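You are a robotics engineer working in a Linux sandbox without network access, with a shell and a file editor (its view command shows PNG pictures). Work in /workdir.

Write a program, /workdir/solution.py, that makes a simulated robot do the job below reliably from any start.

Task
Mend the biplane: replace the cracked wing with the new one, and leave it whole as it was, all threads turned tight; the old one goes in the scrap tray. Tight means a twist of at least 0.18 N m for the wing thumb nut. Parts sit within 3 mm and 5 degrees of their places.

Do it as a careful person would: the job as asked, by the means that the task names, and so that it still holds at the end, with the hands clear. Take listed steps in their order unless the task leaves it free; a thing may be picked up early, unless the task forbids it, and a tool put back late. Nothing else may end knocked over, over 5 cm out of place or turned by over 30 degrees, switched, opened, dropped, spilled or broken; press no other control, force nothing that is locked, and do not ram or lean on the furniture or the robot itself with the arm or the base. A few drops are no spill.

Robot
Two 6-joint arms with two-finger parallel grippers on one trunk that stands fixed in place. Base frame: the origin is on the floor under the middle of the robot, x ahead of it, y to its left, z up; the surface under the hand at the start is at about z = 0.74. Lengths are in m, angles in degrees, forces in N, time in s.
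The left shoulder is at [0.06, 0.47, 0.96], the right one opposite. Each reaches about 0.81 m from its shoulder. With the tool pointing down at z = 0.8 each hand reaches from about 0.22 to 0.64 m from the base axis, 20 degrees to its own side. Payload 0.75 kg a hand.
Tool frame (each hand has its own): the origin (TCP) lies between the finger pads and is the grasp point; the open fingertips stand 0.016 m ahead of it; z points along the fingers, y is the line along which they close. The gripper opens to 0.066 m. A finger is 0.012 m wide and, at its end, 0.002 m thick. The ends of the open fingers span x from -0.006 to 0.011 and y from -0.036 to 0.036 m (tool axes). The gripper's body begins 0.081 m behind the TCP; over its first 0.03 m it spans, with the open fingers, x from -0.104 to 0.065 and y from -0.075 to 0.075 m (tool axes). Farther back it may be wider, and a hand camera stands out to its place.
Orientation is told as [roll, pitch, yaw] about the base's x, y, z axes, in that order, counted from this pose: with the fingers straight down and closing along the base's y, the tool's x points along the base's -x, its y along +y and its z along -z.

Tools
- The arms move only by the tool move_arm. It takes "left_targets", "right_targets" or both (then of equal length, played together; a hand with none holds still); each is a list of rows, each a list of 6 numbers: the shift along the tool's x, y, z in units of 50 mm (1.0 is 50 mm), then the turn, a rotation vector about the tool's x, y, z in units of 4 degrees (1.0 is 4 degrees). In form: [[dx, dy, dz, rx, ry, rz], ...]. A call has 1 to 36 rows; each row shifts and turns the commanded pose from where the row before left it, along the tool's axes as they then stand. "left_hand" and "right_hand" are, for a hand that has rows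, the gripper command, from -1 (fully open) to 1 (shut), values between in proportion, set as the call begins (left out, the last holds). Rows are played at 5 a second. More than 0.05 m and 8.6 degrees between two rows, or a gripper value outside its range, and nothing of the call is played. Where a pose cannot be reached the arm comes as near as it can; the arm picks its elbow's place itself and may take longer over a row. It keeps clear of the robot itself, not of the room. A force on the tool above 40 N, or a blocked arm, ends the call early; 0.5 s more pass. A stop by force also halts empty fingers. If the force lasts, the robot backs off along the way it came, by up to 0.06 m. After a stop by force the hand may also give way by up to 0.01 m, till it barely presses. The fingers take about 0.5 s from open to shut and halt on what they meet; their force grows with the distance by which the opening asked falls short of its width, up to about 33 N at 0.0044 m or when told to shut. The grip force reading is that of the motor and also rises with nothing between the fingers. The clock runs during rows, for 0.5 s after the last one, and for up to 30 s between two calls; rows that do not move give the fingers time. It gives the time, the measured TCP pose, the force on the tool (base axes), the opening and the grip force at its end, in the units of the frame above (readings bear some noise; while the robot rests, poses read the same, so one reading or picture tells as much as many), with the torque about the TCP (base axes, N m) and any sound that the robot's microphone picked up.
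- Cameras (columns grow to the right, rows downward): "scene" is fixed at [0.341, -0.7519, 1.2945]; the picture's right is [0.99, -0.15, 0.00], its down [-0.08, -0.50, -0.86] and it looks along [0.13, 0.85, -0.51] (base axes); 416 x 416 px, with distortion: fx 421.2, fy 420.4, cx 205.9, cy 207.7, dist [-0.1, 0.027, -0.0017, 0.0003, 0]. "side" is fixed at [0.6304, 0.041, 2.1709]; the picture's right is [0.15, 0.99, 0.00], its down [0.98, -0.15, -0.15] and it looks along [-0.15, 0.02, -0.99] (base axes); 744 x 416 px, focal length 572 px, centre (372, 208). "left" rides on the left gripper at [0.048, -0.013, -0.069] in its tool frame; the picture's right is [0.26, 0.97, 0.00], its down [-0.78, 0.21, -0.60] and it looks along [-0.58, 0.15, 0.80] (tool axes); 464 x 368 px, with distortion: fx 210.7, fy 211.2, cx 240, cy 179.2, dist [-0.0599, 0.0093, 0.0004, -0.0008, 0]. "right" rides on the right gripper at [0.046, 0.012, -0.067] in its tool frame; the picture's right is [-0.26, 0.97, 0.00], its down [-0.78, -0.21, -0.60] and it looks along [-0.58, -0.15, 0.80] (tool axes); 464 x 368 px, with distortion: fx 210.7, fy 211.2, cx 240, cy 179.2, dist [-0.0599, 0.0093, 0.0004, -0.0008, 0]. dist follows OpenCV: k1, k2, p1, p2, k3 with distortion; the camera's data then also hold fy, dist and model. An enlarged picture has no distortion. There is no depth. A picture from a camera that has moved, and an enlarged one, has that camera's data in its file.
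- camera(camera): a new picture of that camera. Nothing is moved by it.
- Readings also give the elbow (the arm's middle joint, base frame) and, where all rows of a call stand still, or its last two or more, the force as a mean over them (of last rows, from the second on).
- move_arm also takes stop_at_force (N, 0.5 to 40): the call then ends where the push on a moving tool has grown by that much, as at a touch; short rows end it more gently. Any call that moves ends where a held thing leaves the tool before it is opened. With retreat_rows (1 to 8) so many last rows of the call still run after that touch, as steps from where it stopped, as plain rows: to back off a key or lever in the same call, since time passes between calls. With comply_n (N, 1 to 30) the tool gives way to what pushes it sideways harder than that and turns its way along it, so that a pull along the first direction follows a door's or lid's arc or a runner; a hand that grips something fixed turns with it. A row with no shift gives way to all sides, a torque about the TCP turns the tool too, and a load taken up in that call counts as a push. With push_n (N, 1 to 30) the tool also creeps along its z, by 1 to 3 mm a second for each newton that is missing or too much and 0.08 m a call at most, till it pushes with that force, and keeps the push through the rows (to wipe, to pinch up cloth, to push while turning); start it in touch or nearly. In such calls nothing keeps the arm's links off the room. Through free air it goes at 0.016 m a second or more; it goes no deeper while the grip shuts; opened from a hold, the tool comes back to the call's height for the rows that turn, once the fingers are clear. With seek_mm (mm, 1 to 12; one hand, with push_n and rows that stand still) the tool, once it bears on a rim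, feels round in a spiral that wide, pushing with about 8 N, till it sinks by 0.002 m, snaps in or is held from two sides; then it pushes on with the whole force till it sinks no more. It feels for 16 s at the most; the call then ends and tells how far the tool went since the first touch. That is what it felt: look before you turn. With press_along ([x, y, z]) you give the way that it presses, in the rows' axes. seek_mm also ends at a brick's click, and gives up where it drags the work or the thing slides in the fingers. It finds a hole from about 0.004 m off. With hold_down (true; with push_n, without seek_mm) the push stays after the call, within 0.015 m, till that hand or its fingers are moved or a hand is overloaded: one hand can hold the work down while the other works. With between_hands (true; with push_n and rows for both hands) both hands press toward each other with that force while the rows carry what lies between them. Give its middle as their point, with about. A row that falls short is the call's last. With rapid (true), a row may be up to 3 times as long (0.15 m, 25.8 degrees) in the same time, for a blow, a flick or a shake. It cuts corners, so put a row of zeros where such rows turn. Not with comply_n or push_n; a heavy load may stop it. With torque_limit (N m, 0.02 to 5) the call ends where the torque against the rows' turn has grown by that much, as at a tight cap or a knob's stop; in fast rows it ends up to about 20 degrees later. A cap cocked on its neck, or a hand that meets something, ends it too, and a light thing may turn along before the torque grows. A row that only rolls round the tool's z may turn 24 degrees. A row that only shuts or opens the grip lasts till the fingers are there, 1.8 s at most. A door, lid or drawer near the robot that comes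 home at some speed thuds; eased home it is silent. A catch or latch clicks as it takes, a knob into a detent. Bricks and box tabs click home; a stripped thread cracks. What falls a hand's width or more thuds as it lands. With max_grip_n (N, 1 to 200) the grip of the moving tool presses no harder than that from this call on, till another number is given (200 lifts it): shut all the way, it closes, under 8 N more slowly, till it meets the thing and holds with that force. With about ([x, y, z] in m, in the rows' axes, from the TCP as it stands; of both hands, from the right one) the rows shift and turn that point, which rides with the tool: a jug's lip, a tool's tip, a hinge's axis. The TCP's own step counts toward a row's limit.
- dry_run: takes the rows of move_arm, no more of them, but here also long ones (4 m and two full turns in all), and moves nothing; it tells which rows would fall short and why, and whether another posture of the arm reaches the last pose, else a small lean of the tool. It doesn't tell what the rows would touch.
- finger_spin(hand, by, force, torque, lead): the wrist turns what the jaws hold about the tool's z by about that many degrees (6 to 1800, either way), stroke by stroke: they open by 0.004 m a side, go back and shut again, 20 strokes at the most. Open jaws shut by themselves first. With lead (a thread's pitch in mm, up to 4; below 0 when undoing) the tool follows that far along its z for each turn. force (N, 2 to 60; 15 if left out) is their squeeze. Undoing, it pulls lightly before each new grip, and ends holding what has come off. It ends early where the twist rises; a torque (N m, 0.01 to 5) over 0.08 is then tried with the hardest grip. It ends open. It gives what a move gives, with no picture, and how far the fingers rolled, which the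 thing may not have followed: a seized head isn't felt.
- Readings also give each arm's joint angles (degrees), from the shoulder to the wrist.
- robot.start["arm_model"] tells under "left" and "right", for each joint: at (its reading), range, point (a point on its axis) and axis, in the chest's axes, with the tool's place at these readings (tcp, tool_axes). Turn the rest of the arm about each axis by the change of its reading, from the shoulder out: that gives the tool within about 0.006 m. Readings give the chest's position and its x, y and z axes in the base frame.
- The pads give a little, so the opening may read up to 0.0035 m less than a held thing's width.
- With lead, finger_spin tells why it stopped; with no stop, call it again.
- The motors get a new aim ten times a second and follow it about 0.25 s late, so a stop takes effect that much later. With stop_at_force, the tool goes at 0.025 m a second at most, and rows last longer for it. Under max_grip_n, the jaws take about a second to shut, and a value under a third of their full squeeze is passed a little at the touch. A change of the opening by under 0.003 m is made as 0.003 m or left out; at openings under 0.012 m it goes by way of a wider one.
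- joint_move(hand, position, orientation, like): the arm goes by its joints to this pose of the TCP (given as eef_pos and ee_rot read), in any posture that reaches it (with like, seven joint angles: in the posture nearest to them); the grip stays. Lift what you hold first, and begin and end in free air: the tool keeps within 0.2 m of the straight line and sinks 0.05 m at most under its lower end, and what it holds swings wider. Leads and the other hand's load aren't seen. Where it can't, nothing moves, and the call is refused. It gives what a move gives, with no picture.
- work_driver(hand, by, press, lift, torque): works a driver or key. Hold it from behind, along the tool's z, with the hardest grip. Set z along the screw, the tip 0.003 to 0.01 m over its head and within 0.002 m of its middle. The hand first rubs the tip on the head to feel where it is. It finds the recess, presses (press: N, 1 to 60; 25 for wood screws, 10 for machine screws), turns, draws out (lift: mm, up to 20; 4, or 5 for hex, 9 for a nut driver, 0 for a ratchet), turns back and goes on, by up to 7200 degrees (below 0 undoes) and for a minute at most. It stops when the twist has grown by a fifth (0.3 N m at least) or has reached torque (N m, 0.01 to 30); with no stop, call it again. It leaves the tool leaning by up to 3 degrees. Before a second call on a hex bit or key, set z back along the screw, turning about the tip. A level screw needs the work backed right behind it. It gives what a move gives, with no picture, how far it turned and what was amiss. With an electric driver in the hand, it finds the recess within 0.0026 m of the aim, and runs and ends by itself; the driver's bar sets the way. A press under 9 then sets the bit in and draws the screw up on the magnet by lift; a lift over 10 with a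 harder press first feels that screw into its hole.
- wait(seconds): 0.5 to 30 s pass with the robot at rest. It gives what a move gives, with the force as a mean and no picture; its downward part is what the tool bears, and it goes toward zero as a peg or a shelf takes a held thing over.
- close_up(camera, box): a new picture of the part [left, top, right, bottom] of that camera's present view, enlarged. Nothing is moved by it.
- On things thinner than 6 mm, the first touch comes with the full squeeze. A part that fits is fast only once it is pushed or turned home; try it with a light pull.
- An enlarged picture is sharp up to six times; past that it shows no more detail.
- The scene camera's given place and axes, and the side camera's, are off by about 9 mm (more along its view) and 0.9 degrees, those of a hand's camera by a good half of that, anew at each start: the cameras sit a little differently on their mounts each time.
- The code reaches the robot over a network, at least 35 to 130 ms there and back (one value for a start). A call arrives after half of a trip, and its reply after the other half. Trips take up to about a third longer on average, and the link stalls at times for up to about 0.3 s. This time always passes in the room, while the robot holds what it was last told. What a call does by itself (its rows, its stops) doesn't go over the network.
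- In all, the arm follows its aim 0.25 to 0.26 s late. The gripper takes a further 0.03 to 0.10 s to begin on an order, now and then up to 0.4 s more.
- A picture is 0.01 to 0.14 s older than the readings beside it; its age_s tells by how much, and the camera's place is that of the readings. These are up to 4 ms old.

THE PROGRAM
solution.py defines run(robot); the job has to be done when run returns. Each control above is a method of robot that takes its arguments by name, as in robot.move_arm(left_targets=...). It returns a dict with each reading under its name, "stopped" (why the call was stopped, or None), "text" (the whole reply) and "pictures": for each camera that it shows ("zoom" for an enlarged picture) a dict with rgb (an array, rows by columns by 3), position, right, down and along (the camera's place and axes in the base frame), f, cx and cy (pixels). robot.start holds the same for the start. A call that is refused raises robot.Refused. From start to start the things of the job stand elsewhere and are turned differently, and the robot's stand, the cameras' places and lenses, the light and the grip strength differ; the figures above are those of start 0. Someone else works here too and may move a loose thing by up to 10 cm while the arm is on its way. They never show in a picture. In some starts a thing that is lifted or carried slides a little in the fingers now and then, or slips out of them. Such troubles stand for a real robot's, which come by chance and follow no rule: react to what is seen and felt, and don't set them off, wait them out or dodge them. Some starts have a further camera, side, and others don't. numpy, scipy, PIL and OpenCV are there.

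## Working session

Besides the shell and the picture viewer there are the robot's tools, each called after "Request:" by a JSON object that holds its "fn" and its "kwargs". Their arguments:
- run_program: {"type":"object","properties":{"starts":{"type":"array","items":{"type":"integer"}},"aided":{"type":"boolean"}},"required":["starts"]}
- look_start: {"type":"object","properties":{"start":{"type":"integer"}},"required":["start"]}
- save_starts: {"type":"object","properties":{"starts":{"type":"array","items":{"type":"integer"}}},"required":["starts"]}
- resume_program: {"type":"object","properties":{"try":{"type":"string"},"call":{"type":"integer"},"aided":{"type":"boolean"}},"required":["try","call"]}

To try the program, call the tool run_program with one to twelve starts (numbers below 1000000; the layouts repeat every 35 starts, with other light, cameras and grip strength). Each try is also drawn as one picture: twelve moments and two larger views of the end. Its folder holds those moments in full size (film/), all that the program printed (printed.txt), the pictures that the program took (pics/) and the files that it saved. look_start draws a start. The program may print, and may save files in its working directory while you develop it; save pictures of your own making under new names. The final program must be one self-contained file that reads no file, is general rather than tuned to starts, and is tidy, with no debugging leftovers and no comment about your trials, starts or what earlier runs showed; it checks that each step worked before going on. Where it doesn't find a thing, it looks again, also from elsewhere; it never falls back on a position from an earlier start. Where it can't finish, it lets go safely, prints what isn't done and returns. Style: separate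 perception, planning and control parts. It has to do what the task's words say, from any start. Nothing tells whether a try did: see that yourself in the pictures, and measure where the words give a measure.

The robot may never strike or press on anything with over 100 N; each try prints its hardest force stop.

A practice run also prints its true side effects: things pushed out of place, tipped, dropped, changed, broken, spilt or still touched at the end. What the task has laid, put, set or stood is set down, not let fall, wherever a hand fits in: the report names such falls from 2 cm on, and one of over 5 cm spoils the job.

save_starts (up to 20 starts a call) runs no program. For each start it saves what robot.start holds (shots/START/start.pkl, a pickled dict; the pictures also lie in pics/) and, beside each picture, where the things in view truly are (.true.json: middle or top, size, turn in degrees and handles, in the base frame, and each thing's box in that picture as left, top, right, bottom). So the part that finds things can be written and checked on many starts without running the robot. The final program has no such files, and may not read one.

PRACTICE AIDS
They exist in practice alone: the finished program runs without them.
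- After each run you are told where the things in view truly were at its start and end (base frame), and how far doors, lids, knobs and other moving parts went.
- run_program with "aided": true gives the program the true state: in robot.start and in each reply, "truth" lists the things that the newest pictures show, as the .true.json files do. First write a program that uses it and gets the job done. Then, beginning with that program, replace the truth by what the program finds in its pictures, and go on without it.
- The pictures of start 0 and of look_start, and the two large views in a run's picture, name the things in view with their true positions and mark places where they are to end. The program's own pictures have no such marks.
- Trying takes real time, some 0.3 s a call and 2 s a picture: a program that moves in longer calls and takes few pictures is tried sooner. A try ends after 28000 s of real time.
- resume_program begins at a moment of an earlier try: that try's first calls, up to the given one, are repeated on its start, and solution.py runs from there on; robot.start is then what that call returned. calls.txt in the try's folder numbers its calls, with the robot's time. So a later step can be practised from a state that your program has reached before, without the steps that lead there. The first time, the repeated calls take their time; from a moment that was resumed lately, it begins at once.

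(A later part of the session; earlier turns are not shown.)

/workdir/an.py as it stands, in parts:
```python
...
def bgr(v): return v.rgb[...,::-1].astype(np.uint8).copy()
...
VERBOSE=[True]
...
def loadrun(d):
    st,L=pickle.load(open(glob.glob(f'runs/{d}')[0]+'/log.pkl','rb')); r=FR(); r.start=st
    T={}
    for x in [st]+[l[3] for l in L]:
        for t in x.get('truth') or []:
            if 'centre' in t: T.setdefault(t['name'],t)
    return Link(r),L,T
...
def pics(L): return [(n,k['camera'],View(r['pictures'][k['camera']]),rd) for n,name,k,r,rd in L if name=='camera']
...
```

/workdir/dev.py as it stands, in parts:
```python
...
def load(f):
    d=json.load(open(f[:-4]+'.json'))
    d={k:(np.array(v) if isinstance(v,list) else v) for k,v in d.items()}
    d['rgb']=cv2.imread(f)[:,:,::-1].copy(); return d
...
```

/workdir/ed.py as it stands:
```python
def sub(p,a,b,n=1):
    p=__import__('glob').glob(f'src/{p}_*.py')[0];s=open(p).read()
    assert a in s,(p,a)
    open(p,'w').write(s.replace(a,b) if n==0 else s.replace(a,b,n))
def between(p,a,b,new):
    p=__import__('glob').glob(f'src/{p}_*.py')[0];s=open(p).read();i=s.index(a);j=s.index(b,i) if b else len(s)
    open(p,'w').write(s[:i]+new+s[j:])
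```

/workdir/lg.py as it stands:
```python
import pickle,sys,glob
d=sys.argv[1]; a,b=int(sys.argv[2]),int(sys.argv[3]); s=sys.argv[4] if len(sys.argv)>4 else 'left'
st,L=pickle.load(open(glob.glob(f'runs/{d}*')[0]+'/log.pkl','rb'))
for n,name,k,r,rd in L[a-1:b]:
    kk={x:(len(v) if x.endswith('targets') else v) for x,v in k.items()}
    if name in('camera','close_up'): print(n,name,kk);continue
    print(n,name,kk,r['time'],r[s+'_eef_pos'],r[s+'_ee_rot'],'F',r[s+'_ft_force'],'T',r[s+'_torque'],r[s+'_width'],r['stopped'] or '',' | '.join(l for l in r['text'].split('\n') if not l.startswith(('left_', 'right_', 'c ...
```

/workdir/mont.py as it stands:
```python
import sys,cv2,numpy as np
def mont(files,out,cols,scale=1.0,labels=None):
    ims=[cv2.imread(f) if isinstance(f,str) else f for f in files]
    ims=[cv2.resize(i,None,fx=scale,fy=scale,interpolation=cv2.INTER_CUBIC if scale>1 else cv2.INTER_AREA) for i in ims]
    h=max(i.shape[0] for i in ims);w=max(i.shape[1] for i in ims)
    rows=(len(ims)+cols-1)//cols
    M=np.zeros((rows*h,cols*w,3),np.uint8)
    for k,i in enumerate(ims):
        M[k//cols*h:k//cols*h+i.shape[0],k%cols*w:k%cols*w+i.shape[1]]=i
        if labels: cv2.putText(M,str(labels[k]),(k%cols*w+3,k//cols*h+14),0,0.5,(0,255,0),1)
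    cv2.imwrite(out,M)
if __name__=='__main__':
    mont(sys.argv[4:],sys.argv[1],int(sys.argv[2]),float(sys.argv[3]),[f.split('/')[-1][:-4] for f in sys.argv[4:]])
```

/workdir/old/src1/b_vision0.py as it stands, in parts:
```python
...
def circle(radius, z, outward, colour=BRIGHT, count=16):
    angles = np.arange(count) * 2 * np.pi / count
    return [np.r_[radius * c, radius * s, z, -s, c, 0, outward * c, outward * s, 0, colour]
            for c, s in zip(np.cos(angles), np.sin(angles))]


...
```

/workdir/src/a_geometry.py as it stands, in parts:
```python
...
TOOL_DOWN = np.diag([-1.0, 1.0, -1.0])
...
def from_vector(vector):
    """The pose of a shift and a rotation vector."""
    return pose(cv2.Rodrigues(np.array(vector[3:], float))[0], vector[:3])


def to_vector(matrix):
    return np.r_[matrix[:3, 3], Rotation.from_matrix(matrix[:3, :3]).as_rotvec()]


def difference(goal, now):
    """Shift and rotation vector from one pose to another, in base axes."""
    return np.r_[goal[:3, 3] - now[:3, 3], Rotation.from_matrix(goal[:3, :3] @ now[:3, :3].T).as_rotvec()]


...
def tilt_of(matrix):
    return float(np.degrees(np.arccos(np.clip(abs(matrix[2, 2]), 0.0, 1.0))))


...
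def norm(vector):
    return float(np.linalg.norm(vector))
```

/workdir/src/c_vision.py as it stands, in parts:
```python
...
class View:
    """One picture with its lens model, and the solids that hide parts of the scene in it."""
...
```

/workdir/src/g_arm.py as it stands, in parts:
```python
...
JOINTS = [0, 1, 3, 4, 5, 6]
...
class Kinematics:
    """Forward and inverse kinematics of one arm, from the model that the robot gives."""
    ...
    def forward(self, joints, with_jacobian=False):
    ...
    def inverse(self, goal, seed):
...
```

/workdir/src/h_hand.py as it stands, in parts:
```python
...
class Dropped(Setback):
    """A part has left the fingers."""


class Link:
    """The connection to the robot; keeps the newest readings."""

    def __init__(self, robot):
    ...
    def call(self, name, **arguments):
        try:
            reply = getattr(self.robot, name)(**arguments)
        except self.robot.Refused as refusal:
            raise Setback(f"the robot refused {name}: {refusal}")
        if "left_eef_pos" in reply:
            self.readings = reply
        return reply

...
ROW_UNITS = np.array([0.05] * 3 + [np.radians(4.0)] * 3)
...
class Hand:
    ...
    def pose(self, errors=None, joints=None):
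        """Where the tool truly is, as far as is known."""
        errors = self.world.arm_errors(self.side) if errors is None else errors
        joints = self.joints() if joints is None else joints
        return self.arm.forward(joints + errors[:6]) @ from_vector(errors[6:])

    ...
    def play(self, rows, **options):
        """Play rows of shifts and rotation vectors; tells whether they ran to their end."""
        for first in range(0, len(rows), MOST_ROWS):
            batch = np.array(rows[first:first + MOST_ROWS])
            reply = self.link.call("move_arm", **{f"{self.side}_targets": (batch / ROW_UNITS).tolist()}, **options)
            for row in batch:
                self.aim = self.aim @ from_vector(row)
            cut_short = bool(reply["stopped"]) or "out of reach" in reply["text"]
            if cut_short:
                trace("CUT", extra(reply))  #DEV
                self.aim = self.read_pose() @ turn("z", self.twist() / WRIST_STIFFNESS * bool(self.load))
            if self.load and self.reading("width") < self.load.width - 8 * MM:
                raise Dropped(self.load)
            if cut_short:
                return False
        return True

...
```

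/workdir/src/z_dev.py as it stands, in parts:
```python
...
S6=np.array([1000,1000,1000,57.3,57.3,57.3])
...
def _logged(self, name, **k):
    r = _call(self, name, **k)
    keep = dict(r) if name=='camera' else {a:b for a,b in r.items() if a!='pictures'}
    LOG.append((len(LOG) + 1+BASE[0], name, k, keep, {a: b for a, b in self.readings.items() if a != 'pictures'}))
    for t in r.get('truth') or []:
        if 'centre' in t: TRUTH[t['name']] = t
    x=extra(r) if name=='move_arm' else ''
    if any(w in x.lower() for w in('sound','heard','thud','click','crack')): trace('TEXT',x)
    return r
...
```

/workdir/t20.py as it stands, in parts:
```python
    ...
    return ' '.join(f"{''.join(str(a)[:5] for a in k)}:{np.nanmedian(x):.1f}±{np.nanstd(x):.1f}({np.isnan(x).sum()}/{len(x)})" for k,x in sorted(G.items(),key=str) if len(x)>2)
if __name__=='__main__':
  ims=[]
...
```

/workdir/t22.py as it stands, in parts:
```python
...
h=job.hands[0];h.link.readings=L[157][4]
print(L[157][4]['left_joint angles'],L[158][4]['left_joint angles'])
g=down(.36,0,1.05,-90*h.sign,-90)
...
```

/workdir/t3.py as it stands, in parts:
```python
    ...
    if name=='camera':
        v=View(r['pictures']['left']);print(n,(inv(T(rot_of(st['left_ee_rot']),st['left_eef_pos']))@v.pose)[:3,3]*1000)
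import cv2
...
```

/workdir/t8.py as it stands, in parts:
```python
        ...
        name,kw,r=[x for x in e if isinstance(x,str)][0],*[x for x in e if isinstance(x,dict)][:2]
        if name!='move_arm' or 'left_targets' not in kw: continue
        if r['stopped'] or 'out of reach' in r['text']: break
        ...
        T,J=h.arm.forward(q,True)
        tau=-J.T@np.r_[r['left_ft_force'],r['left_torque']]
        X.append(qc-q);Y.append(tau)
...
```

```bash
cd /workdir && python3 - <<'EOF'
from ed import *
sub('h','''    """A part has left the fingers."""
''','''    """A part has left the fingers."""

    def __init__(self, part):
        super().__init__(f"the {part.name} slipped out of the fingers")
        self.part = part
''')
EOF
cat > t24.py <<'EOF'
from an import *
VERBOSE[0]=False
def replay(d,side='left'):
    link,L,T=loadrun(d);K=Kinematics(link.start,side)
    def rp(r): return pose(Rotation.from_euler("xyz",r[side+"_ee_rot"],degrees=True).as_matrix()@TOOL_DOWN,r[side+'_eef_pos'])
    def jj(r): return K.inverse(rp(r),np.radians(r[side+'_joint angles'])[JOINTS])
    aim=rp(link.start);q=jj(link.start);out=[]
    for n,name,k,r,rd in L:
        if name!='move_arm' or side+'_targets' not in k: continue
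        if r['stopped']: break
        A=[]
        for row in k[side+'_targets']: aim=aim@from_vector(np.array(row)*ROW_UNITS);A.append(aim)
        q1=jj(r);out.append(dict(n=n,q0=q,q1=q1,aims=A,qa=K.inverse(aim,q1),r=r,k=k));q=q1
    return K,out
if __name__=='__main__':
  for d in sorted(glob.glob('runs/023*')):
    K,O=replay(d[5:])
    O=[o for o in O if len(o['aims'])>4 and abs(o['k']['left_targets'][0][5])<4]
    E=np.degrees([o['qa']-o['q1'] for o in O]);D=np.degrees([o['q1']-o['q0'] for o in O])
    print(d[-7:],len(O))
    for j in range(6): print('  j',j,'up %.2f±%.2f'%(E[D[:,j]>1,j].mean(),E[D[:,j]>1,j].std()),'down %.2f±%.2f'%(E[D[:,j]<-1,j].mean(),E[D[:,j]<-1,j].std()),end='')
    print()
EOF
python3 t24.py; sed -n '/^179 /,/^211 /p' runs/023_start47/out.txt | grep -v update | cut -c1-150
```

```text
start47 79
  j 0 up -0.11±0.10 down 0.13±0.21  j 1 up -0.22±0.32 down -0.22±0.44  j 2 up 0.15±0.32 down 0.24±0.41  j 3 up -0.08±0.57 down 0.17±0.30  j 4 up -0.43±0.36 down -0.54±0.34  j 5 up -0.13±0.30 down 0.05±0.25
start48 38
  j 0 up -0.12±0.13 down 0.21±0.17  j 1 up -0.46±0.16 down -0.36±0.43  j 2 up -0.01±0.25 down 0.05±0.27  j 3 up 0.01±0.63 down 0.43±0.12  j 4 up -0.12±0.25 down -0.12±0.31  j 5 up -0.10±0.32 down 0.21±0.24
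start49 88
  j 0 up -0.21±0.18 down 0.06±0.40  j 1 up -0.41±0.37 down -0.28±0.51  j 2 up -0.10±0.42 down -0.24±0.72  j 3 up 0.36±0.41 down 0.45±0.36  j 4 up 0.08±0.36 down -0.13±0.34  j 5 up -0.07±0.25 down -0.02±0.48
start50 38
  j 0 up -0.14±0.16 down 0.27±0.23  j 1 up -0.50±0.23 down -0.51±0.47  j 2 up 0.18±0.42 down 0.37±0.42  j 3 up -0.31±0.52 down -0.03±0.14  j 4 up -0.31±0.26 down -0.27±0.27  j 5 up 0.15±0.41 down 0.19±0.28
start51 79
  j 0 up -0.02±0.20 down 0.33±0.29  j 1 up -0.26±0.36 down -0.18±0.44  j 2 up -0.00±0.35 down -0.13±0.57  j 3 up -0.17±0.72 down -0.01±0.58  j 4 up 0.11±0.39 down -0.05±0.31  j 5 up 0.04±0.30 down 0.21±0.40
start52 10
  j 0 up 0.02±0.03 down 0.90±0.02  j 1 up -0.26±0.24 down -0.03±0.29  j 2 up -0.17±0.19 down -0.35±0.33  j 3 up -0.41±0.53 down -0.57±0.49  j 4 up 0.26±0.15 down -0.01±0.15  j 5 up -0.06±0.13 down 0.85±0.15
start53 54
  j 0 up -0.10±0.14 down 0.51±0.52  j 1 up -0.51±0.50 down -0.53±0.42  j 2 up 0.22±0.40 down 0.77±0.65  j 3 up -0.36±0.58 down -0.35±0.41  j 4 up -0.47±0.56 down -0.34±0.46  j 5 up -0.21±0.79 down 0.19±0.88
start54 75
  j 0 up -0.04±0.20 down 0.27±0.36  j 1 up -0.59±0.36 down -0.52±0.46  j 2 up -0.10±0.36 down -0.07±0.60  j 3 up -0.25±0.42 down -0.05±0.47  j 4 up 0.22±0.42 down 0.05±0.32  j 5 up 0.20±0.24 down 0.15±0.41
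179 move right [ 299.9 -470.  1070. ] [ 1.37  0.44  0.03 -1.09  0.53 -0.05] [-0.6, -0.4, 0.1]
180 move left [335.35 378.6  930.  ] [ 2.61  0.29  0.35  0.28 -0.17  0.19] [-1.3, 0.6, -2.2]
181 move left [335.35 378.6  879.  ] [ 0.84  0.32 -1.08  0.13 -0.11 -0.08] [0.5, -0.7, -0.8]
183 move left [335.14 378.73 784.  ] [ 2.19  1.53 -2.47  0.14 -0.08  0.03] [-2.8, 0.7, -1.9]
185 move left [335.34 378.89 759.  ] [ 0.91  2.08 -1.46  0.13  0.05  0.05] [-1.6, 0.4, -3.3]
187 move left [335.34 378.89 759.  ] [ 0.98  2.45 -0.77  0.29  0.16  0.04] [-2.0, 0.6, -1.5]
189 move left [335.34 378.89 759.  ] [ 0.49  1.66 -1.15  0.15  0.18 -0.35] [1.8, -0.2, -2.8]
190 RESYNC [-1.    3.89 -1.14  0.41  0.7  -0.27]
191 move left [335.34 378.89 759.  ] [ 2.46  0.2  -1.2   0.15 -0.53 -0.14] [2.3, -0.5, -1.2]
191 servo FAILED [ 2.46  0.2  -1.2   0.15 -0.53 -0.14]
193 move left [332.98 378.68 780.3 ] [-0.24  1.07 -2.83  0.35  0.26 -0.09] [2.0, -0.6, -0.8]
194 load new wing 171 0.96 [ 0.29 -0.3   0.46  0.3   0.08 -0.49]
195 move left [333.22 377.62 930.  ] [-0.89  0.44 -1.11 -0.11 -0.04 -0.15] [1.8, -0.1, -0.2]
196 move left [435.65  76.66 930.  ] [-0.95 -0.28  6.19 -0.75 -0.38 -0.07] [-9.6, 8.8, -4.6]
197 move left [435.65  76.66 874.55] [ 0.71 -1.27  5.32 -0.73 -0.76  0.15] [-8.7, 8.2, -1.6]
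198 load new wing 167 0.91 [-0.01  0.09  0.05  0.1   0.1   0.24]
199 move left [401.   124.61 874.69] [-1.52 -3.04  6.38 -0.56 -0.7  -0.33] [5.4, -4.2, -1.5]
200 load new wing 171 0.96 [-0.06  0.08  0.03  0.01 -0.    0.12]
201 move left [401.04 124.48 867.65] [-1.32 -2.53  2.19 -0.33 -0.3  -0.4 ] [4.3, -3.8, -0.1]
202 load new wing 171 0.96 [-0.01  0.02  0.03 -0.01  0.    0.03]
203 move left [401.33 124.11 865.6 ] [-0.24 -2.9   2.66 -0.63 -0.34 -0.35] [-0.1, 0.1, -0.8]
204 move left [401.33 124.11 865.6 ] [ 0.05 -2.39  2.53 -0.43 -0.45 -0.15] [3.6, -3.7, 0.1]
204 RESYNC [ 0.05 -2.39  2.53 -0.43 -0.45 -0.15]
205 move left [401.33 124.11 865.6 ] [-0.63 -1.31  2.26 -0.28 -0.13 -0.15] [2.2, -3.3, -1.6]
209 servo 7 [-0.29  0.07  1.36 -0.2  -0.08 -0.13]
210 load new wing 171 0.96 [-0.01  0.07 -0.02 -0.06  0.12  0.15]
211 PROBE hover new wing off [0.3 0.8] z [0.859, 0.865] yaw 0.0 tilt 0 plane [0.459, 0.129, 0.799] -143.0 0
```

```bash
cd /workdir && cat > t25.py <<'EOF'
from t24 import *
import matplotlib
EOF
python3 -c "import matplotlib; print(matplotlib.__version__)"; cat > t25.py <<'EOF'
from t24 import *
def plot(series,w=1500,h=150,rng=2.0):
    ims=[]
    for name,(x,y,c) in series:
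        im=np.full((h,w,3),255,np.uint8);cv2.line(im,(0,h//2),(w,h//2),(200,200,200))
        for g in (-1,1): cv2.line(im,(0,int(h/2-g/rng*h/2)),(w,int(h/2-g/rng*h/2)),(235,235,235))
        for a,b,cc in zip(x,y,c): cv2.circle(im,(int(a*(w-10)+5),int(h/2-np.clip(b/rng,-1,1)*(h/2-2))),2,cc,-1)
        cv2.putText(im,name,(3,12),0,.45,(0,0,0));cv2.line(im,(0,h-1),(w,h-1),(0,0,0));ims.append(im)
    return np.vstack(ims)
if __name__=='__main__':
  cols=[]
  for d in sys.argv[1:]:
    K,O=replay(d)
    E=np.degrees([o['qa']-o['q1'] for o in O]);D=np.degrees([o['q1']-o['q0'] for o in O]);Q=np.degrees([o['q1'] for o in O]);x=np.array([o['n'] for o in O])/500
    S=[(f'{d} j{j}',(x,E[:,j],[(0,0,255) if v>.5 else (255,0,0) if v<-.5 else (150,150,150) for v in D[:,j]])) for j in range(6)]
    S+=[('q5/90',(x,Q[:,5]/90,[(0,0,0)]*len(x))),('q0/45',(x,Q[:,0]/45,[(0,0,0)]*len(x)))]
    cols.append(plot(S,800,120))
  cv2.imwrite('tmp/e.png',np.hstack(cols))
EOF
python3 t25.py 023_start47 023_start53
```

```text
Traceback (most recent call last):
  File "<string>", line 1, in <module>
    import matplotlib; print(matplotlib.__version__)
    ^^^^^^^^^^^^^^^^^
ModuleNotFoundError: No module named 'matplotlib'
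```

View /workdir/tmp/e.png

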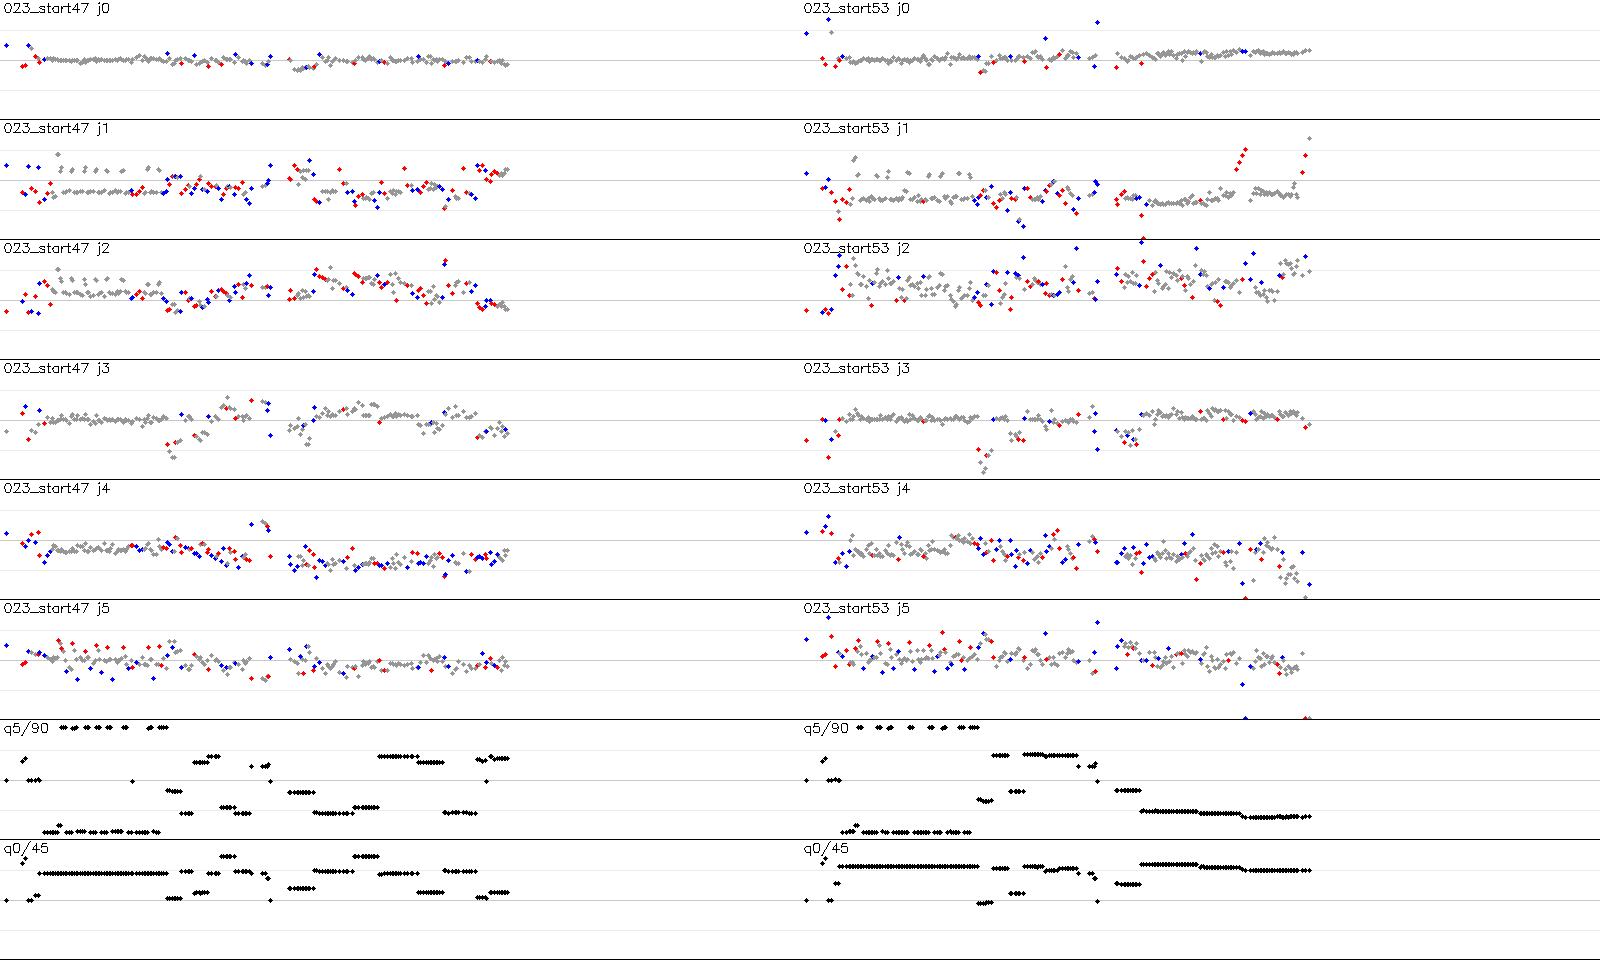

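```bash
cd /workdir && cat > t26.py <<'EOF'
from t24 import *
from scipy.optimize import least_squares
for d in sorted(glob.glob('runs/023*')):
    K,O=replay(d[5:]);link,L,T=loadrun(d[5:])
    if len(O)<60: continue
    p0=np.array(link.start['left_eef_pos']);rot=link.start['left_ee_rot']
    O=[o for o in O if len(o['aims'])>4 and abs(o['k']['left_targets'][0][5])<4 and tilt_of(o['aims'][-1])<5 and norm(o['r']['left_ft_force'])<25]
    A=[];b=[];W=[]
    for o in O:
        tool,J=K.forward(o['q1'],True);Ji=np.linalg.inv(J);r=tool[:3,3]-p0
        M=np.eye(6);M[:3,3:]=-np.array([[0,-r[2],r[1]],[r[2],0,-r[0]],[-r[1],r[0],0]])
        G=Ji@M;dq=np.degrees(o['q1']-o['q0']);E=o['qa']-o['q1']
        for j in range(6):
            row=np.zeros(18);row[:6]=-G[j];row[6+j]=1;row[12+j]=np.clip(dq[j],-1,1);A.append(row);b.append(E[j])
    A=np.array(A);b=np.array(b);reg=np.zeros((4,18));reg[0,6]=reg[1,9]=reg[2,11]=30;reg[3,2]=0.5
    f=lambda x:np.r_[A@x-b,reg@x]*57.3
    x=least_squares(f,np.zeros(18),loss='soft_l1',f_scale=.15).x;res=((A@x-b)*57.3).reshape(-1,6)
    print(d[-7:],'rot0',rot,'D',(x[:6]*S6).round(2),'sag',np.degrees(x[6:12]).round(2),'fr',np.degrees(x[12:]).round(2),'res',(1.48*np.median(abs(res),0)).round(2),'q',np.array(link.start['left_joint angles']))
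EOF
python3 t26.py
```

```text
start47 rot0 [0.5, 0.7, -0.2] D [-0.42 -0.47  6.2  -0.46 -0.65  0.17] sag [-0.   -0.82 -0.4  -0.   -0.13  0.  ] fr [-0.08  0.04  0.03 -0.17  0.08 -0.09] res [0.08 0.21 0.28 0.15 0.27 0.22] q [38.5 -1.1  0.  85.   0.1 97.  38.3]
start48 rot0 [0.1, 0.8, -0.1] D [ 0.58  0.18  5.59 -0.25 -0.86  0.07] sag [ 0.   -0.93 -0.58 -0.    0.07 -0.  ] fr [-0.13 -0.01  0.06 -0.1   0.04 -0.12] res [0.07 0.17 0.15 0.12 0.15 0.15] q [14.3 -1.1  0.  89.7  0.1 92.2 14.2]
start49 rot0 [0.2, 0.7, -0.1] D [ 0.58  0.09  4.55 -0.09 -0.89 -0.04] sag [ 0.   -0.86 -0.55  0.    0.1   0.  ] fr [-0.13 -0.03  0.2  -0.15  0.12 -0.01] res [0.16 0.34 0.33 0.08 0.25 0.24] q [ 10.1  -7.3   0.  103.4  -0.1  84.7  10. ]
start50 rot0 [0.6, 0.6, -0.1] D [-0.22 -0.38  4.24 -0.62 -0.6   0.08] sag [-0.   -0.95 -0.14  0.   -0.26  0.  ] fr [-0.1   0.07 -0.08 -0.1  -0.03 -0.04] res [0.11 0.36 0.31 0.11 0.21 0.14] q [38.9  0.6  0.  83.5  0.  96.8 38.8]
start51 rot0 [0.6, 0.7, -0.1] D [ 0.56  0.48  5.98 -0.74 -0.88 -0.03] sag [-0.   -0.66 -0.66 -0.    0.11 -0.  ] fr [-0.08 -0.1   0.05 -0.06  0.09 -0.02] res [0.1  0.34 0.42 0.13 0.22 0.2 ] q [39.5  3.1  0.  82.3  0.  95.5 39.4]
start53 rot0 [0.7, 0.5, -0.1] D [ 0.48  0.43  6.38 -0.74 -0.62  0.01] sag [-0.   -0.97 -0.25 -0.   -0.12 -0.  ] fr [-0.24 -0.02 -0.16 -0.12 -0.03 -0.06] res [0.12 0.27 0.41 0.1  0.24 0.23] q [ 50.3   7.9   0.   72.4   0.  100.6  50.1]
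start54 rot0 [0.4, 0.7, -0.1] D [ 1.1  -0.74  4.36 -0.67 -0.67  0.02] sag [ 0.   -0.86 -0.67  0.    0.22  0.  ] fr [-0.06  0.03  0.   -0.05  0.13  0.02] res [0.16 0.4  0.33 0.15 0.33 0.24] q [39.9  4.6  0.  90.8  0.1 85.4 39.7]
```

```bash
cd /workdir && cat > t27.py <<'EOF'
from t24 import *
from scipy.optimize import least_squares
R=[];
for d in sorted(glob.glob('runs/023*')):
    link,L,T=loadrun(d[5:]);K,O=replay(d[5:])
    def rp(r): return pose(Rotation.from_euler("xyz",r["left_ee_rot"],degrees=True).as_matrix()@TOOL_DOWN,r['left_eef_pos'])
    M=inverse(rp(link.start))@View(link.start['pictures']['left']).given
    dd=np.array([difference(View(r['pictures']['left']).given@inverse(M),rp(rd))*S6 for n,name,k,r,rd in L if name=='camera' and k['camera']=='left'])
    print(d[-7:],'cam vs reading: median',np.median(abs(dd),0).round(2),'max',abs(dd).max(0).round(2))
    if len(O)<60: continue
    s=rp(link.start);D=pose(TOOL_DOWN,s[:3,3]+(0,0,.0055))@inverse(s)
    for o in O:
        if len(o['aims'])>4 and abs(o['k']['left_targets'][0][5])<4 and norm(o['r']['left_ft_force'])<25:
            R.append(np.r_[o['q1'],np.degrees(K.inverse(D@o['aims'][-1],o['q1'])-o['q1']),np.degrees(o['q1']-o['q0']),tilt_of(o['aims'][-1])])
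print([k for k in L[1][3] if k!='pictures'][:8], L[1][1])
R=np.array(R);q=R[:,:6];E=R[:,6:12];dq=R[:,12:18]
F={'1':np.ones(len(R)),'s1':np.sin(q[:,1]),'s12':np.sin(q[:,1]+q[:,2]),'s124':np.sin(q[:,1]+q[:,2]+q[:,4]*np.cos(q[:,3])),'c5':np.cos(q[:,5]),'s5':np.sin(q[:,5])}
for j,names in enumerate([['1'],['s1','s12','s124'],['s12','s124'],['1','s5'],['1','s124','c5'],['1']]):
    A=np.c_[np.array([F[n] for n in names]).T,np.clip(dq[:,j]/.3,-1,1),np.tanh(dq[:,j]/10),np.tanh(dq[:,j]/40)]
    x=least_squares(lambda x:A@x-E[:,j],np.zeros(A.shape[1]),loss='soft_l1',f_scale=.15).x
    print(j,dict(zip(names+['dir','mid','big'],x.round(2).tolist())),'res',round(1.48*np.median(abs(A@x-E[:,j])),2),'raw',round(1.48*np.median(abs(E[:,j]-np.median(E[:,j]))),2))
EOF
python3 t27.py
```

```text
start47 cam vs reading: median [1.12 0.35 0.13 0.03 0.07 0.02] max [1.63 1.04 0.96 0.12 0.17 0.21]
start48 cam vs reading: median [0.33 0.67 0.15 0.05 0.05 0.07] max [2.4  1.49 1.19 0.17 0.27 0.26]
start49 cam vs reading: median [0.31 0.39 0.19 0.05 0.04 0.04] max [1.31 0.92 0.63 0.15 0.15 0.19]
start50 cam vs reading: median [0.32 0.33 0.13 0.05 0.04 0.04] max [1.88 0.99 0.8  0.17 0.1  0.2 ]
start51 cam vs reading: median [0.4  0.44 0.15 0.08 0.06 0.03] max [0.87 1.16 0.48 0.29 0.18 0.25]
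start52 cam vs reading: median [0.29 0.15 0.25 0.02 0.05 0.05] max [1.21 0.27 0.81 0.07 0.08 0.08]
start53 cam vs reading: median [1.08 0.5  0.17 0.1  0.04 0.04] max [1.69 0.96 0.78 0.22 0.13 0.13]
start54 cam vs reading: median [0.64 0.55 0.11 0.06 0.03 0.05] max [2.51 1.35 0.79 0.22 0.16 0.35]
['stopped', 'text', 'time', 'left_eef_pos', 'left_ee_rot', 'left_ft_force', 'left_torque', 'left_width'] move_arm
0 {'1': -0.0, 'dir': -0.08, 'mid': -0.0, 'big': -0.04} res 0.13 raw 0.15
1 {'s1': -0.76, 's12': -0.62, 's124': -0.27, 'dir': 0.13, 'mid': -0.18, 'big': 0.01} res 0.32 raw 0.36
2 {'s12': -0.48, 's124': 0.09, 'dir': -0.01, 'mid': 0.03, 'big': 0.01} res 0.36 raw 0.37
3 {'1': -0.01, 's5': 0.04, 'dir': -0.08, 'mid': -0.09, 'big': 0.4} res 0.19 raw 0.2
4 {'1': 0.12, 's124': -0.03, 'c5': 0.0, 'dir': 0.19, 'mid': -0.29, 'big': 0.36} res 0.36 raw 0.38
5 {'1': 0.11, 'dir': -0.13, 'mid': 0.31, 'big': -0.21} res 0.21 raw 0.23
```

```bash
cd /workdir && cat > t28.py <<'EOF'
from t24 import *
for d in sorted(glob.glob('runs/023*'))[::2]:
    link,L,T=loadrun(d[5:])
    def rp(r): return pose(Rotation.from_euler("xyz",r["left_ee_rot"],degrees=True).as_matrix()@TOOL_DOWN,r['left_eef_pos'])
    C=[(n,View(r['pictures']['left']).given,rp(rd),r) for n,name,k,r,rd in L if name=='camera' and k['camera']=='left']
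    M=[to_vector(inverse(t)@c) for n,c,t,r in C];m=from_vector(np.median(M,0))
    dd=np.array([difference(c@inverse(m),t)*S6 for n,c,t,r in C])
    print(d[-7:],'median',np.median(dd,0).round(2),'mad',np.median(abs(dd-np.median(dd,0)),0).round(2),'max',abs(dd).max(0).round(2))
print(C[0][3].keys(),C[0][3]['text'][:300],{k:v for k,v in C[0][3]['pictures']['left'].items() if k!='rgb'})
print(link.start['left_eef_pos'],link.start['pictures']['left']['position'])
EOF
python3 t28.py
```

```text
start47 median [-0.57  0.12 -0.02 -0.    0.05  0.  ] mad [0.25 0.12 0.11 0.02 0.03 0.02] max [1.35 0.63 0.46 0.1  0.13 0.21]
start49 median [-0.28 -0.1   0.   -0.04 -0.01  0.01] mad [0.24 0.23 0.12 0.03 0.03 0.03] max [1.27 0.86 0.44 0.15 0.11 0.14]
start51 median [ 0.36  0.41 -0.04 -0.05  0.   -0.  ] mad [0.12 0.11 0.11 0.02 0.03 0.03] max [0.91 0.84 0.43 0.19 0.16 0.24]
start53 median [ 0.56  0.03  0.04  0.08  0.01 -0.  ] mad [0.2  0.14 0.13 0.02 0.02 0.03] max [1.59 0.53 0.41 0.21 0.15 0.15]
dict_keys(['stopped', 'text', 'taken', 'truth', 'pictures']) taken {'position': array([0.243, 0.087, 1.144]), 'right': array([-0.254,  0.967,  0.037]), 'down': array([0.851, 0.205, 0.484]), 'along': array([ 0.46 ,  0.154, -0.875]), 'f': 210.7, 'cx': 240.0, 'cy': 179.2, 'fy': 211.2, 'dist': array([-0.06 ,  0.009,  0.   , -0.001,  0.   ]), 'model': 'radial', 'age_s': 0.11}
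[0.3109, 0.1679, 1.0999] [0.265 0.155 1.169]
```

```bash
cd /workdir && cat > t28.py <<'EOF'
from t24 import *
from scipy.optimize import least_squares
for d in sorted(glob.glob('runs/023*')):
    link,L,T=loadrun(d[5:])
    def rp(r): return pose(Rotation.from_euler("xyz",r["left_ee_rot"],degrees=True).as_matrix()@TOOL_DOWN,r['left_eef_pos'])
    C=[(n,View(r['pictures']['left']).given,rp(rd),r) for n,name,k,r,rd in L if name=='camera' and k['camera']=='left']
    m0=inverse(C[0][2])@C[0][1]
    f=lambda x:np.array([difference(from_vector(x[6:])@c@inverse(m0@from_vector(x[:6])),t)*S6*(1,1,1,3,3,3) for n,c,t,r in C]).ravel()
    x=least_squares(f,np.zeros(12),loss='soft_l1',f_scale=.2).x;dd=f(x).reshape(-1,6)/(1,1,1,3,3,3)
    print(d[-7:],'base',(x[6:]*S6).round(2),'sd',(1.48*np.median(abs(dd),0)).round(2),'max',abs(dd).max(0).round(2))
EOF
python3 t28.py
```

```text
start47 base [ 1.36 -0.19 -0.19 -0.   -0.05 -0.  ] sd [0.15 0.13 0.18 0.03 0.04 0.04] max [0.4  0.41 0.58 0.08 0.11 0.22]
start48 base [-1.97  0.01  0.44 -0.01  0.07  0.  ] sd [0.14 0.14 0.2  0.03 0.04 0.03] max [0.41 0.29 0.43 0.08 0.09 0.18]
start49 base [ 0.25  1.26 -0.02  0.05  0.01 -0.03] sd [0.17 0.14 0.19 0.03 0.04 0.04] max [0.5  0.42 0.46 0.07 0.11 0.14]
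start50 base [-1.35  0.03  0.24  0.03  0.04  0.01] sd [0.16 0.17 0.18 0.04 0.03 0.05] max [0.27 0.38 0.34 0.08 0.07 0.16]
start51 base [-0.36  0.27  0.11  0.04 -0.   -0.01] sd [0.17 0.16 0.17 0.04 0.04 0.04] max [0.68 0.7  0.56 0.16 0.16 0.23]
start52 base [ 1.54  1.37 -0.24  0.04 -0.06 -0.04] sd [0.23 0.16 0.09 0.04 0.01 0.05] max [0.21 0.26 0.32 0.06 0.04 0.07]
start53 base [-0.38 -0.83  0.   -0.06 -0.02 -0.  ] sd [0.16 0.16 0.21 0.05 0.04 0.05] max [0.62 0.51 0.52 0.15 0.15 0.14]
start54 base [-0.45  0.36 -0.17  0.04 -0.02 -0.  ] sd [0.13 0.17 0.22 0.04 0.04 0.05] max [1.01 0.56 0.51 0.17 0.21 0.3 ]
```

```bash
cd /workdir && cat > tr.py <<'EOF'
import pickle,sys,glob
d=sys.argv[1];names=sys.argv[2].split(',');a=int(sys.argv[3]) if len(sys.argv)>3 else 0;b=int(sys.argv[4]) if len(sys.argv)>4 else 9999
st,L=pickle.load(open(glob.glob(f'runs/{d}*')[0]+'/log.pkl','rb'));last={}
for n,name,k,r,rd in L:
    for t in r.get('truth') or []:
        if 'centre' in t and any(x in t['name'] for x in names) and a<=n<=b:
            v=(t['centre'],t['yaw'],t['tilt']);p=last.get(t['name'])
            if p is None or max(abs(x-y) for x,y in zip(v[0],p[0]))>.0025 or abs(v[1]-p[1])>1.5 or abs(v[2]-p[2])>1.5: print(n,t['name'][:8],*v,end=' | ');last[t['name']]=v
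print()
EOF
for s in 49 51 54; do python3 tr.py 023_start$s fusel; grep -E "=====|draw up" runs/023_start$s/out.txt | cut -c1-170| tr '\n' ';'; echo; done;  sed -n '/^25 /,/^85 /p' runs/023_start49/out.txt | grep -E "stroke|servo" | cut -c1-150
```

```text
1 biplane  [0.39, 0.217, 0.799] 173.0 0 | 58 biplane  [0.385, 0.216, 0.799] 171.0 0 | 128 biplane  [0.361, 0.229, 0.799] 125.0 0 | 129 biplane  [0.361, 0.229, 0.799] 127.0 0 | 282 biplane  [0.359, 0.232, 0.799] 128.0 0 | 284 biplane  [0.363, 0.233, 0.799] 129.0 0 | 
0 ===== 0 find the things t 0.0;24 ===== 1 bring the plane within reach t 44.6;24 ===== 2 take off the thumb nut t 44.6;165 ===== 3 take off the upper wing t 266.0;188 ===== 4 take off the cabin t 295.3;210 ===== 5 put the cracked wing in the scrap tray t 324.4;244 ===== 6 put on the new wing t 382.3;287 ===== 7 put on the cabin t 434.8;324 ===== 8 put on the upper wing t 472.9;
1 biplane  [0.436, 0.068, 0.799] 175.0 0 | 150 biplane  [0.438, 0.068, 0.799] 177.0 0 | 173 biplane  [0.437, 0.071, 0.799] 176.0 0 | 393 biplane  [0.434, 0.074, 0.799] 173.0 0 | 402 biplane  [0.431, 0.076, 0.799] 172.0 0 | 403 biplane  [0.429, 0.079, 0.8] 170.0 1 | 414 biplane  [0.426, 0.081, 0.799] 169.0 0 | 416 biplane  [0.422, 0.084, 0.799] 166.0 1 | 428 biplane  [0.42, 0.087, 0.799] 167.0 0 | 429 biplane  [0.416, 0.09, 0.8] 161.0 2 | 430 biplane  [0.415, 0.092, 0.8] 159.0 1 | 442 biplane  [0.412, 0.093, 0.799] 157.0 0 | 464 biplane  [0.412, 0.093, 0.799] 155.0 0 | 
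0 ===== 0 find the things t 0.0;23 ===== 1 bring the plane within reach t 44.2;23 ===== 2 take off the thumb nut t 44.2;121 ===== 3 take off the upper wing t 196.1;142 ===== 4 take off the cabin t 230.4;160 ===== 5 put the cracked wing in the scrap tray t 254.6;199 ===== 6 put on the new wing t 326.8;255 ===== 7 put on the cabin t 392.9;289 ===== 8 put on the upper wing t 433.7;343 ===== 9 put on and tighten the thumb nut t 492.8;462 draw up 10.5 [0.24 0.25 0.25 0.36] [-1.9, 1.0, 6.2] 33.0 0.8648;465 ===== 10 put the plane back in its place t 676.2;
1 biplane  [0.397, 0.021, 0.799] -172.0 0 | 356 biplane  [0.4, 0.024, 0.799] -170.0 0 | 390 biplane  [0.4, 0.026, 0.799] -168.0 0 | 393 biplane  [0.397, 0.028, 0.799] -170.0 0 | 404 biplane  [0.394, 0.03, 0.799] -171.0 0 | 412 biplane  [0.389, 0.032, 0.799] -176.0 0 | 423 biplane  [0.381, 0.034, 0.799] 172.0 0 | 435 biplane  [0.376, 0.038, 0.799] 166.0 1 | 477 biplane  [0.373, 0.041, 0.799] 166.0 0 | 
0 ===== 0 find the things t 0.0;23 ===== 1 bring the plane within reach t 44.7;23 ===== 2 take off the thumb nut t 44.7;121 ===== 3 take off the upper wing t 201.1;143 ===== 4 take off the cabin t 234.9;160 ===== 5 put the cracked wing in the scrap tray t 259.5;198 ===== 6 put on the new wing t 330.8;241 ===== 7 put on the cabin t 385.1;280 ===== 8 put on the upper wing t 432.9;329 ===== 9 put on and tighten the thumb nut t 488.3;475 draw up 10.5 [0.17 0.2  0.23 0.22 0.28 0.27 0.26] [-5.7, 6.6, 5.4] 32.8 0.8628;492 draw up 9.0 [0.19 0.25 0.26 0.36] [-1.5, 1.5, 7.1] 32.6 0.865;495 ===== 10 put the plane back in its place t 722.2;
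32 servo 3 [-0.04  0.95  0.15  0.04  0.36 -0.16]
35 stroke -19 0.8591 -0.057 [7.6, -1.7, 11.8] 0.8636
37 stroke -304 0.8599 -0.004 [0.1, -0.2, 3.7] 0.8641
42 servo 1 [-0.75  0.21  0.06  0.21  0.86 -0.15]
45 stroke -323 0.8608 -0.074 [-0.9, 0.2, 3.7] 0.8652
55 servo FAILED [ 2.06 -1.89  3.89  0.32  0.19 -0.26]
58 stroke -324 0.8617 -0.101 [1.1, -0.2, 7.5] 0.8621
66 servo 4 [ 0.06  0.02  0.33 -0.    0.34 -0.92]
69 stroke -322 0.8626 -0.011 [5.8, -4.2, 7.7] 0.8663
74 servo 1 [ 0.58 -0.27  0.71  0.63  1.17 -0.43]
77 stroke -323 0.8635 -0.033 [5.8, -3.1, 4.5] 0.8667
82 servo 1 [ 1.03  0.21  0.54  0.12  0.18 -0.32]
85 stroke -323 0.8644 -0.083 [4.5, -3.0, 10.2] 0.8682
```

```bash
cd /workdir && python3 lg.py 023_start49 38 58 | cut -c1-210; python3 lg.py 023_start49 112 130 | cut -c1-210; sed -n '/^112 /,/^131 /p' runs/023_start49/out.txt | cut -c1-150
```

```text
38 move_arm {'left_targets': 3} 75.9 [0.3924, 0.2486, 0.8657] [1.7, 2.2, 131.3] F [5.7, -3.7, 3.8] T [0.08, 0.38, -0.04] 0.0265  
39 move_arm {'left_targets': 1, 'left_hand': -0.36363636363636354} 76.9 [0.3927, 0.2484, 0.8649] [1.6, 2.5, 131.3] F [4.3, -2.1, -2.1] T [0.0, -0.18, -0.05] 0.0449  
40 move_arm {'left_targets': 14} 80.2 [0.3913, 0.2497, 0.8648] [2.6, 0.7, 167.6] F [2.5, -0.5, -0.9] T [0.07, 0.2, 0.05] 0.0449  
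41 camera {'camera': 'left'}
42 move_arm {'left_targets': 2} 81.4 [0.3932, 0.2487, 0.8664] [2.7, 1.0, 167.5] F [5.1, -2.2, 0.0] T [0.06, 0.17, -0.05] 0.0449  
43 move_arm {'left_targets': 1, 'left_hand': 1.0} 82.8 [0.3932, 0.2488, 0.8663] [2.7, 1.0, 167.7] F [3.5, -1.8, 0.0] T [0.14, 0.08, -0.04] 0.0265  
44 move_arm {'left_targets': 3} 84.0 [0.3934, 0.249, 0.8662] [2.8, 1.2, 167.6] F [2.7, -2.2, 7.3] T [-0.09, 0.08, 0.0] 0.0265  
45 move_arm {'left_targets': 14} 87.4 [0.392, 0.2483, 0.8666] [1.4, 2.7, 130.6] F [-0.9, 0.2, 3.7] T [0.18, -0.03, -0.07] 0.0265  
46 move_arm {'left_targets': 3} 88.5 [0.3924, 0.2481, 0.8666] [1.4, 2.9, 131.1] F [6.6, -3.3, 3.3] T [-0.01, 0.44, -0.07] 0.0265  
47 move_arm {'left_targets': 1, 'left_hand': -0.36363636363636354} 89.5 [0.3928, 0.2479, 0.8664] [1.3, 3.1, 131.2] F [6.2, -3.4, 0.0] T [0.12, 0.17, 0.0] 0.0445  
48 move_arm {'left_targets': 14} 92.9 [0.392, 0.2485, 0.8657] [2.8, 1.6, 167.5] F [4.1, -2.6, -1.2] T [0.02, -0.02, -0.05] 0.0445  
49 camera {'camera': 'left'}
50 move_arm {'left_targets': 2} 94.1 [0.3929, 0.2477, 0.8661] [2.9, 1.9, 167.9] F [4.8, -2.0, 0.2] T [0.07, 0.19, 0.02] 0.0445  
51 move_arm {'left_targets': 3} 95.2 [0.3908, 0.2485, 0.8671] [3.0, 0.2, 167.4] F [1.9, -1.2, -1.7] T [0.0, 0.0, 0.0] 0.0445  
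52 move_arm {'left_targets': 2} 96.2 [0.3904, 0.2486, 0.8659] [3.0, 0.2, 167.4] F [4.9, -4.4, -0.6] T [0.12, 0.2, -0.02] 0.0445  
53 move_arm {'left_targets': 2} 97.2 [0.3907, 0.2498, 0.8658] [3.0, 0.2, 167.4] F [6.4, -4.3, -1.4] T [0.15, 0.18, 0.02] 0.0445  
54 move_arm {'left_targets': 2} 98.1 [0.3908, 0.2499, 0.8659] [3.0, 0.2, 167.3] F [6.0, -4.1, -1.1] T [0.11, 0.19, 0.0] 0.0445  
55 move_arm {'left_targets': 2} 99.1 [0.3901, 0.2505, 0.8635] [3.0, 0.4, 167.6] F [6.9, -3.2, -0.9] T [0.12, 0.17, 0.01] 0.0445  
56 move_arm {'left_targets': 1, 'left_hand': 1.0} 100.0 [0.3898, 0.25, 0.8636] [3.1, 0.5, 167.5] F [4.4, -3.4, 0.8] T [0.2, 0.02, -0.05] 0.0265  
57 move_arm {'left_targets': 3} 101.2 [0.3897, 0.2493, 0.8632] [3.1, 0.7, 167.5] F [4.5, -3.1, 2.9] T [0.1, 0.07, 0.03] 0.0265  
58 move_arm {'left_targets': 14} 104.6 [0.3875, 0.2496, 0.8635] [2.2, 2.0, 130.9] F [1.1, -0.2, 7.5] T [0.18, -0.05, -0.1] 0.0265  
112 move_arm {'left_targets': 3} 182.7 [0.3879, 0.2499, 0.8715] [2.1, 2.4, 131.4] F [6.5, -3.4, 0.2] T [0.1, 0.24, -0.01] 0.0265  
113 move_arm {'left_targets': 7} 184.7 [0.3854, 0.2504, 0.8881] [2.0, 2.7, 131.4] F [-2.9, 3.4, -1.0] T [0.05, -0.01, -0.03] 0.0265  
114 camera {'camera': 'left'}
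115 move_arm {'left_targets': 7} 187.0 [0.387, 0.25, 0.8715] [2.1, 2.9, 131.4] F [1.9, -1.3, -1.7] T [0.04, -0.02, -0.03] 0.0265  
116 move_arm {'left_targets': 3} 188.1 [0.3873, 0.2499, 0.8714] [2.0, 3.2, 131.5] F [9.0, -4.8, 0.1] T [0.0, 0.39, -0.04] 0.0265  
117 move_arm {'left_targets': 1, 'left_hand': -0.36363636363636354} 189.1 [0.3871, 0.2501, 0.8714] [2.0, 3.1, 131.5] F [5.0, -3.3, -3.6] T [-0.1, -0.2, -0.05] 0.0445  
118 move_arm {'left_targets': 14} 192.5 [0.3862, 0.2508, 0.8707] [3.4, 1.2, 168.3] F [4.9, -3.2, -1.9] T [-0.01, 0.03, 0.0] 0.0445  
119 camera {'camera': 'left'}
120 move_arm {'left_targets': 2} 193.7 [0.385, 0.2517, 0.8685] [3.4, 1.2, 168.2] F [6.5, -5.0, -1.2] T [0.09, 0.21, -0.01] 0.0445  
121 move_arm {'left_targets': 3} 194.9 [0.3864, 0.251, 0.8716] [2.9, 0.2, 167.4] F [0.7, -1.1, -0.8] T [0.11, 0.15, -0.03] 0.0445  
122 move_arm {'left_targets': 2} 195.8 [0.3849, 0.2502, 0.8705] [2.9, 0.2, 167.4] F [6.4, -4.0, -1.2] T [0.18, 0.18, -0.05] 0.0445  
123 move_arm {'left_targets': 3} 197.0 [0.3852, 0.2501, 0.871] [2.9, 0.2, 167.4] F [0.3, -0.5, 0.3] T [0.09, 0.19, 0.01] 0.0445  
124 move_arm {'left_targets': 3} 198.2 [0.3883, 0.2487, 0.8736] [2.9, 0.2, 166.8] F [-5.4, 2.0, -1.1] T [-0.09, -0.22, -0.03] 0.0445  
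125 move_arm {'left_targets': 3} 199.4 [0.3889, 0.2483, 0.8724] [2.8, 0.0, 167.3] F [-4.3, 3.1, -1.3] T [-0.07, -0.18, -0.02] 0.0445  
126 move_arm {'left_targets': 1, 'left_hand': 1.0} 200.8 [0.3891, 0.2485, 0.8726] [2.8, 0.1, 167.2] F [2.0, -0.8, -0.9] T [0.09, 0.27, 0.04] 0.0265  
127 move_arm {'left_targets': 3} 202.0 [0.3892, 0.2485, 0.8725] [2.8, 0.1, 167.0] F [-1.8, 2.0, 3.6] T [0.19, -0.02, 0.0] 0.0265  
128 move_arm {'left_targets': 14} 205.6 [0.388, 0.2463, 0.8724] [2.2, 1.9, 128.7] F [-1.4, -0.5, 3.5] T [-0.21, -0.19, -0.27] 0.0265  
129 move_arm {'left_targets': 3} 206.7 [0.3876, 0.2468, 0.8724] [2.2, 1.6, 130.3] F [-0.5, 0.4, 0.3] T [-0.01, 0.12, -0.02] 0.0265  
130 move_arm {'left_targets': 7} 208.7 [0.3892, 0.2456, 0.8895] [2.2, 2.0, 130.0] F [-0.7, -0.1, -1.1] T [-0.03, -0.08, -0.02] 0.0265  
```

```bash
cd /workdir && grep -h -E "handover" runs/023*/out.txt | cut -c1-120; grep -h -E "stroke" runs/023_start5[14]/out.txt | grep -v "stroke -" | cut -c1-80; python3 - <<'EOF'
from an import *
ims=[]
for s in (48,50):
    link,L,T=loadrun(f'023_start{s}')
    P=pics(L)
    ims+=[bgr(p[2]) for p in P[-2:]]
cv2.imwrite('tmp/a.png',np.vstack([np.hstack(ims[:2]),np.hstack(ims[2:])]))
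EOF
```

```text
159 handover 151 0.95 [-11.97  17.04  -9.7   -1.01   2.39  -0.05]
161 handover 172 0.94 [ 2.75  0.65  0.31 -0.86  0.36 -0.25]
201 handover 47 0.22 [32.64  3.87  2.64 -6.03  2.23  7.81]
226 handover 181 0.97 [ 23.01  -5.63 -14.35   3.71  -4.08   0.55]
228 handover 181 0.97 [-5.81 -0.22 -0.66  0.42 -0.26 -0.28]
185 handover 74 0.43 [ 30.37 -36.23 -15.63   4.83  -0.28  -1.77]
181 handover 153 0.91 [-8.11 -6.32 -9.46 -2.89  2.41 -0.32]
183 handover 166 0.95 [ 3.76  0.48 -1.74 -0.18  0.21 -0.29]
210 handover 170 0.86 [ 3.28  1.8   1.3   0.16  0.52 -0.4 ]
212 handover 180 0.96 [ 0.15  0.1   0.09  0.02  0.16 -0.05]
176 handover 179 0.95 [ 2.49 -5.15 -1.76 -0.14 -1.32 -0.96]
178 handover 181 0.97 [-2.05  0.35 -0.33 -0.13  0.09  0.16]
180 handover 130 0.94 [-13.53  11.25  -6.77  -0.76   2.6    0.28]
182 handover 164 0.96 [ 3.56  0.33 -0.44 -0.77  0.24 -0.2 ]
383 stroke 225 0.8644 -0.021 [-2.5, 1.5, 3.4] 0.871
393 stroke 323 0.8635 0.044 [-2.0, 0.4, 2.1] 0.8689
403 stroke 323 0.8626 0.042 [-0.9, 2.7, 5.0] 0.8693
416 stroke 323 0.8617 0.034 [-7.7, 6.3, 0.2] 0.8676
429 stroke 324 0.8608 -0.003 [-1.1, 2.1, 0.8] 0.8674
442 stroke 324 0.8599 -0.014 [0.6, -1.5, 1.9] 0.8645
450 stroke 323 0.859 0.044 [-0.6, 0.5, 4.7] 0.8641
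457 stroke 31 0.859 -0.113 [-6.6, 6.0, -0.2] 0.8651
393 stroke 137 0.8646 0.027 [0.3, 0.5, 3.1] 0.8681
403 stroke 324 0.8637 0.018 [-0.3, -0.1, 3.3] 0.8684
412 stroke 323 0.8628 0.034 [1.2, -2.4, 2.7] 0.8686
423 stroke 323 0.8619 0.011 [-3.0, 5.1, -0.5] 0.8661
435 stroke 323 0.861 0.016 [0.8, 0.5, 1.1] 0.8667
448 stroke 323 0.8601 0.005 [-0.9, 0.9, 2.9] 0.8665
457 stroke 324 0.8592 -0.006 [0.4, -0.7, 8.9] 0.8642
467 stroke 119 0.859 -0.147 [2.6, -3.5, 1.8] 0.8631
```

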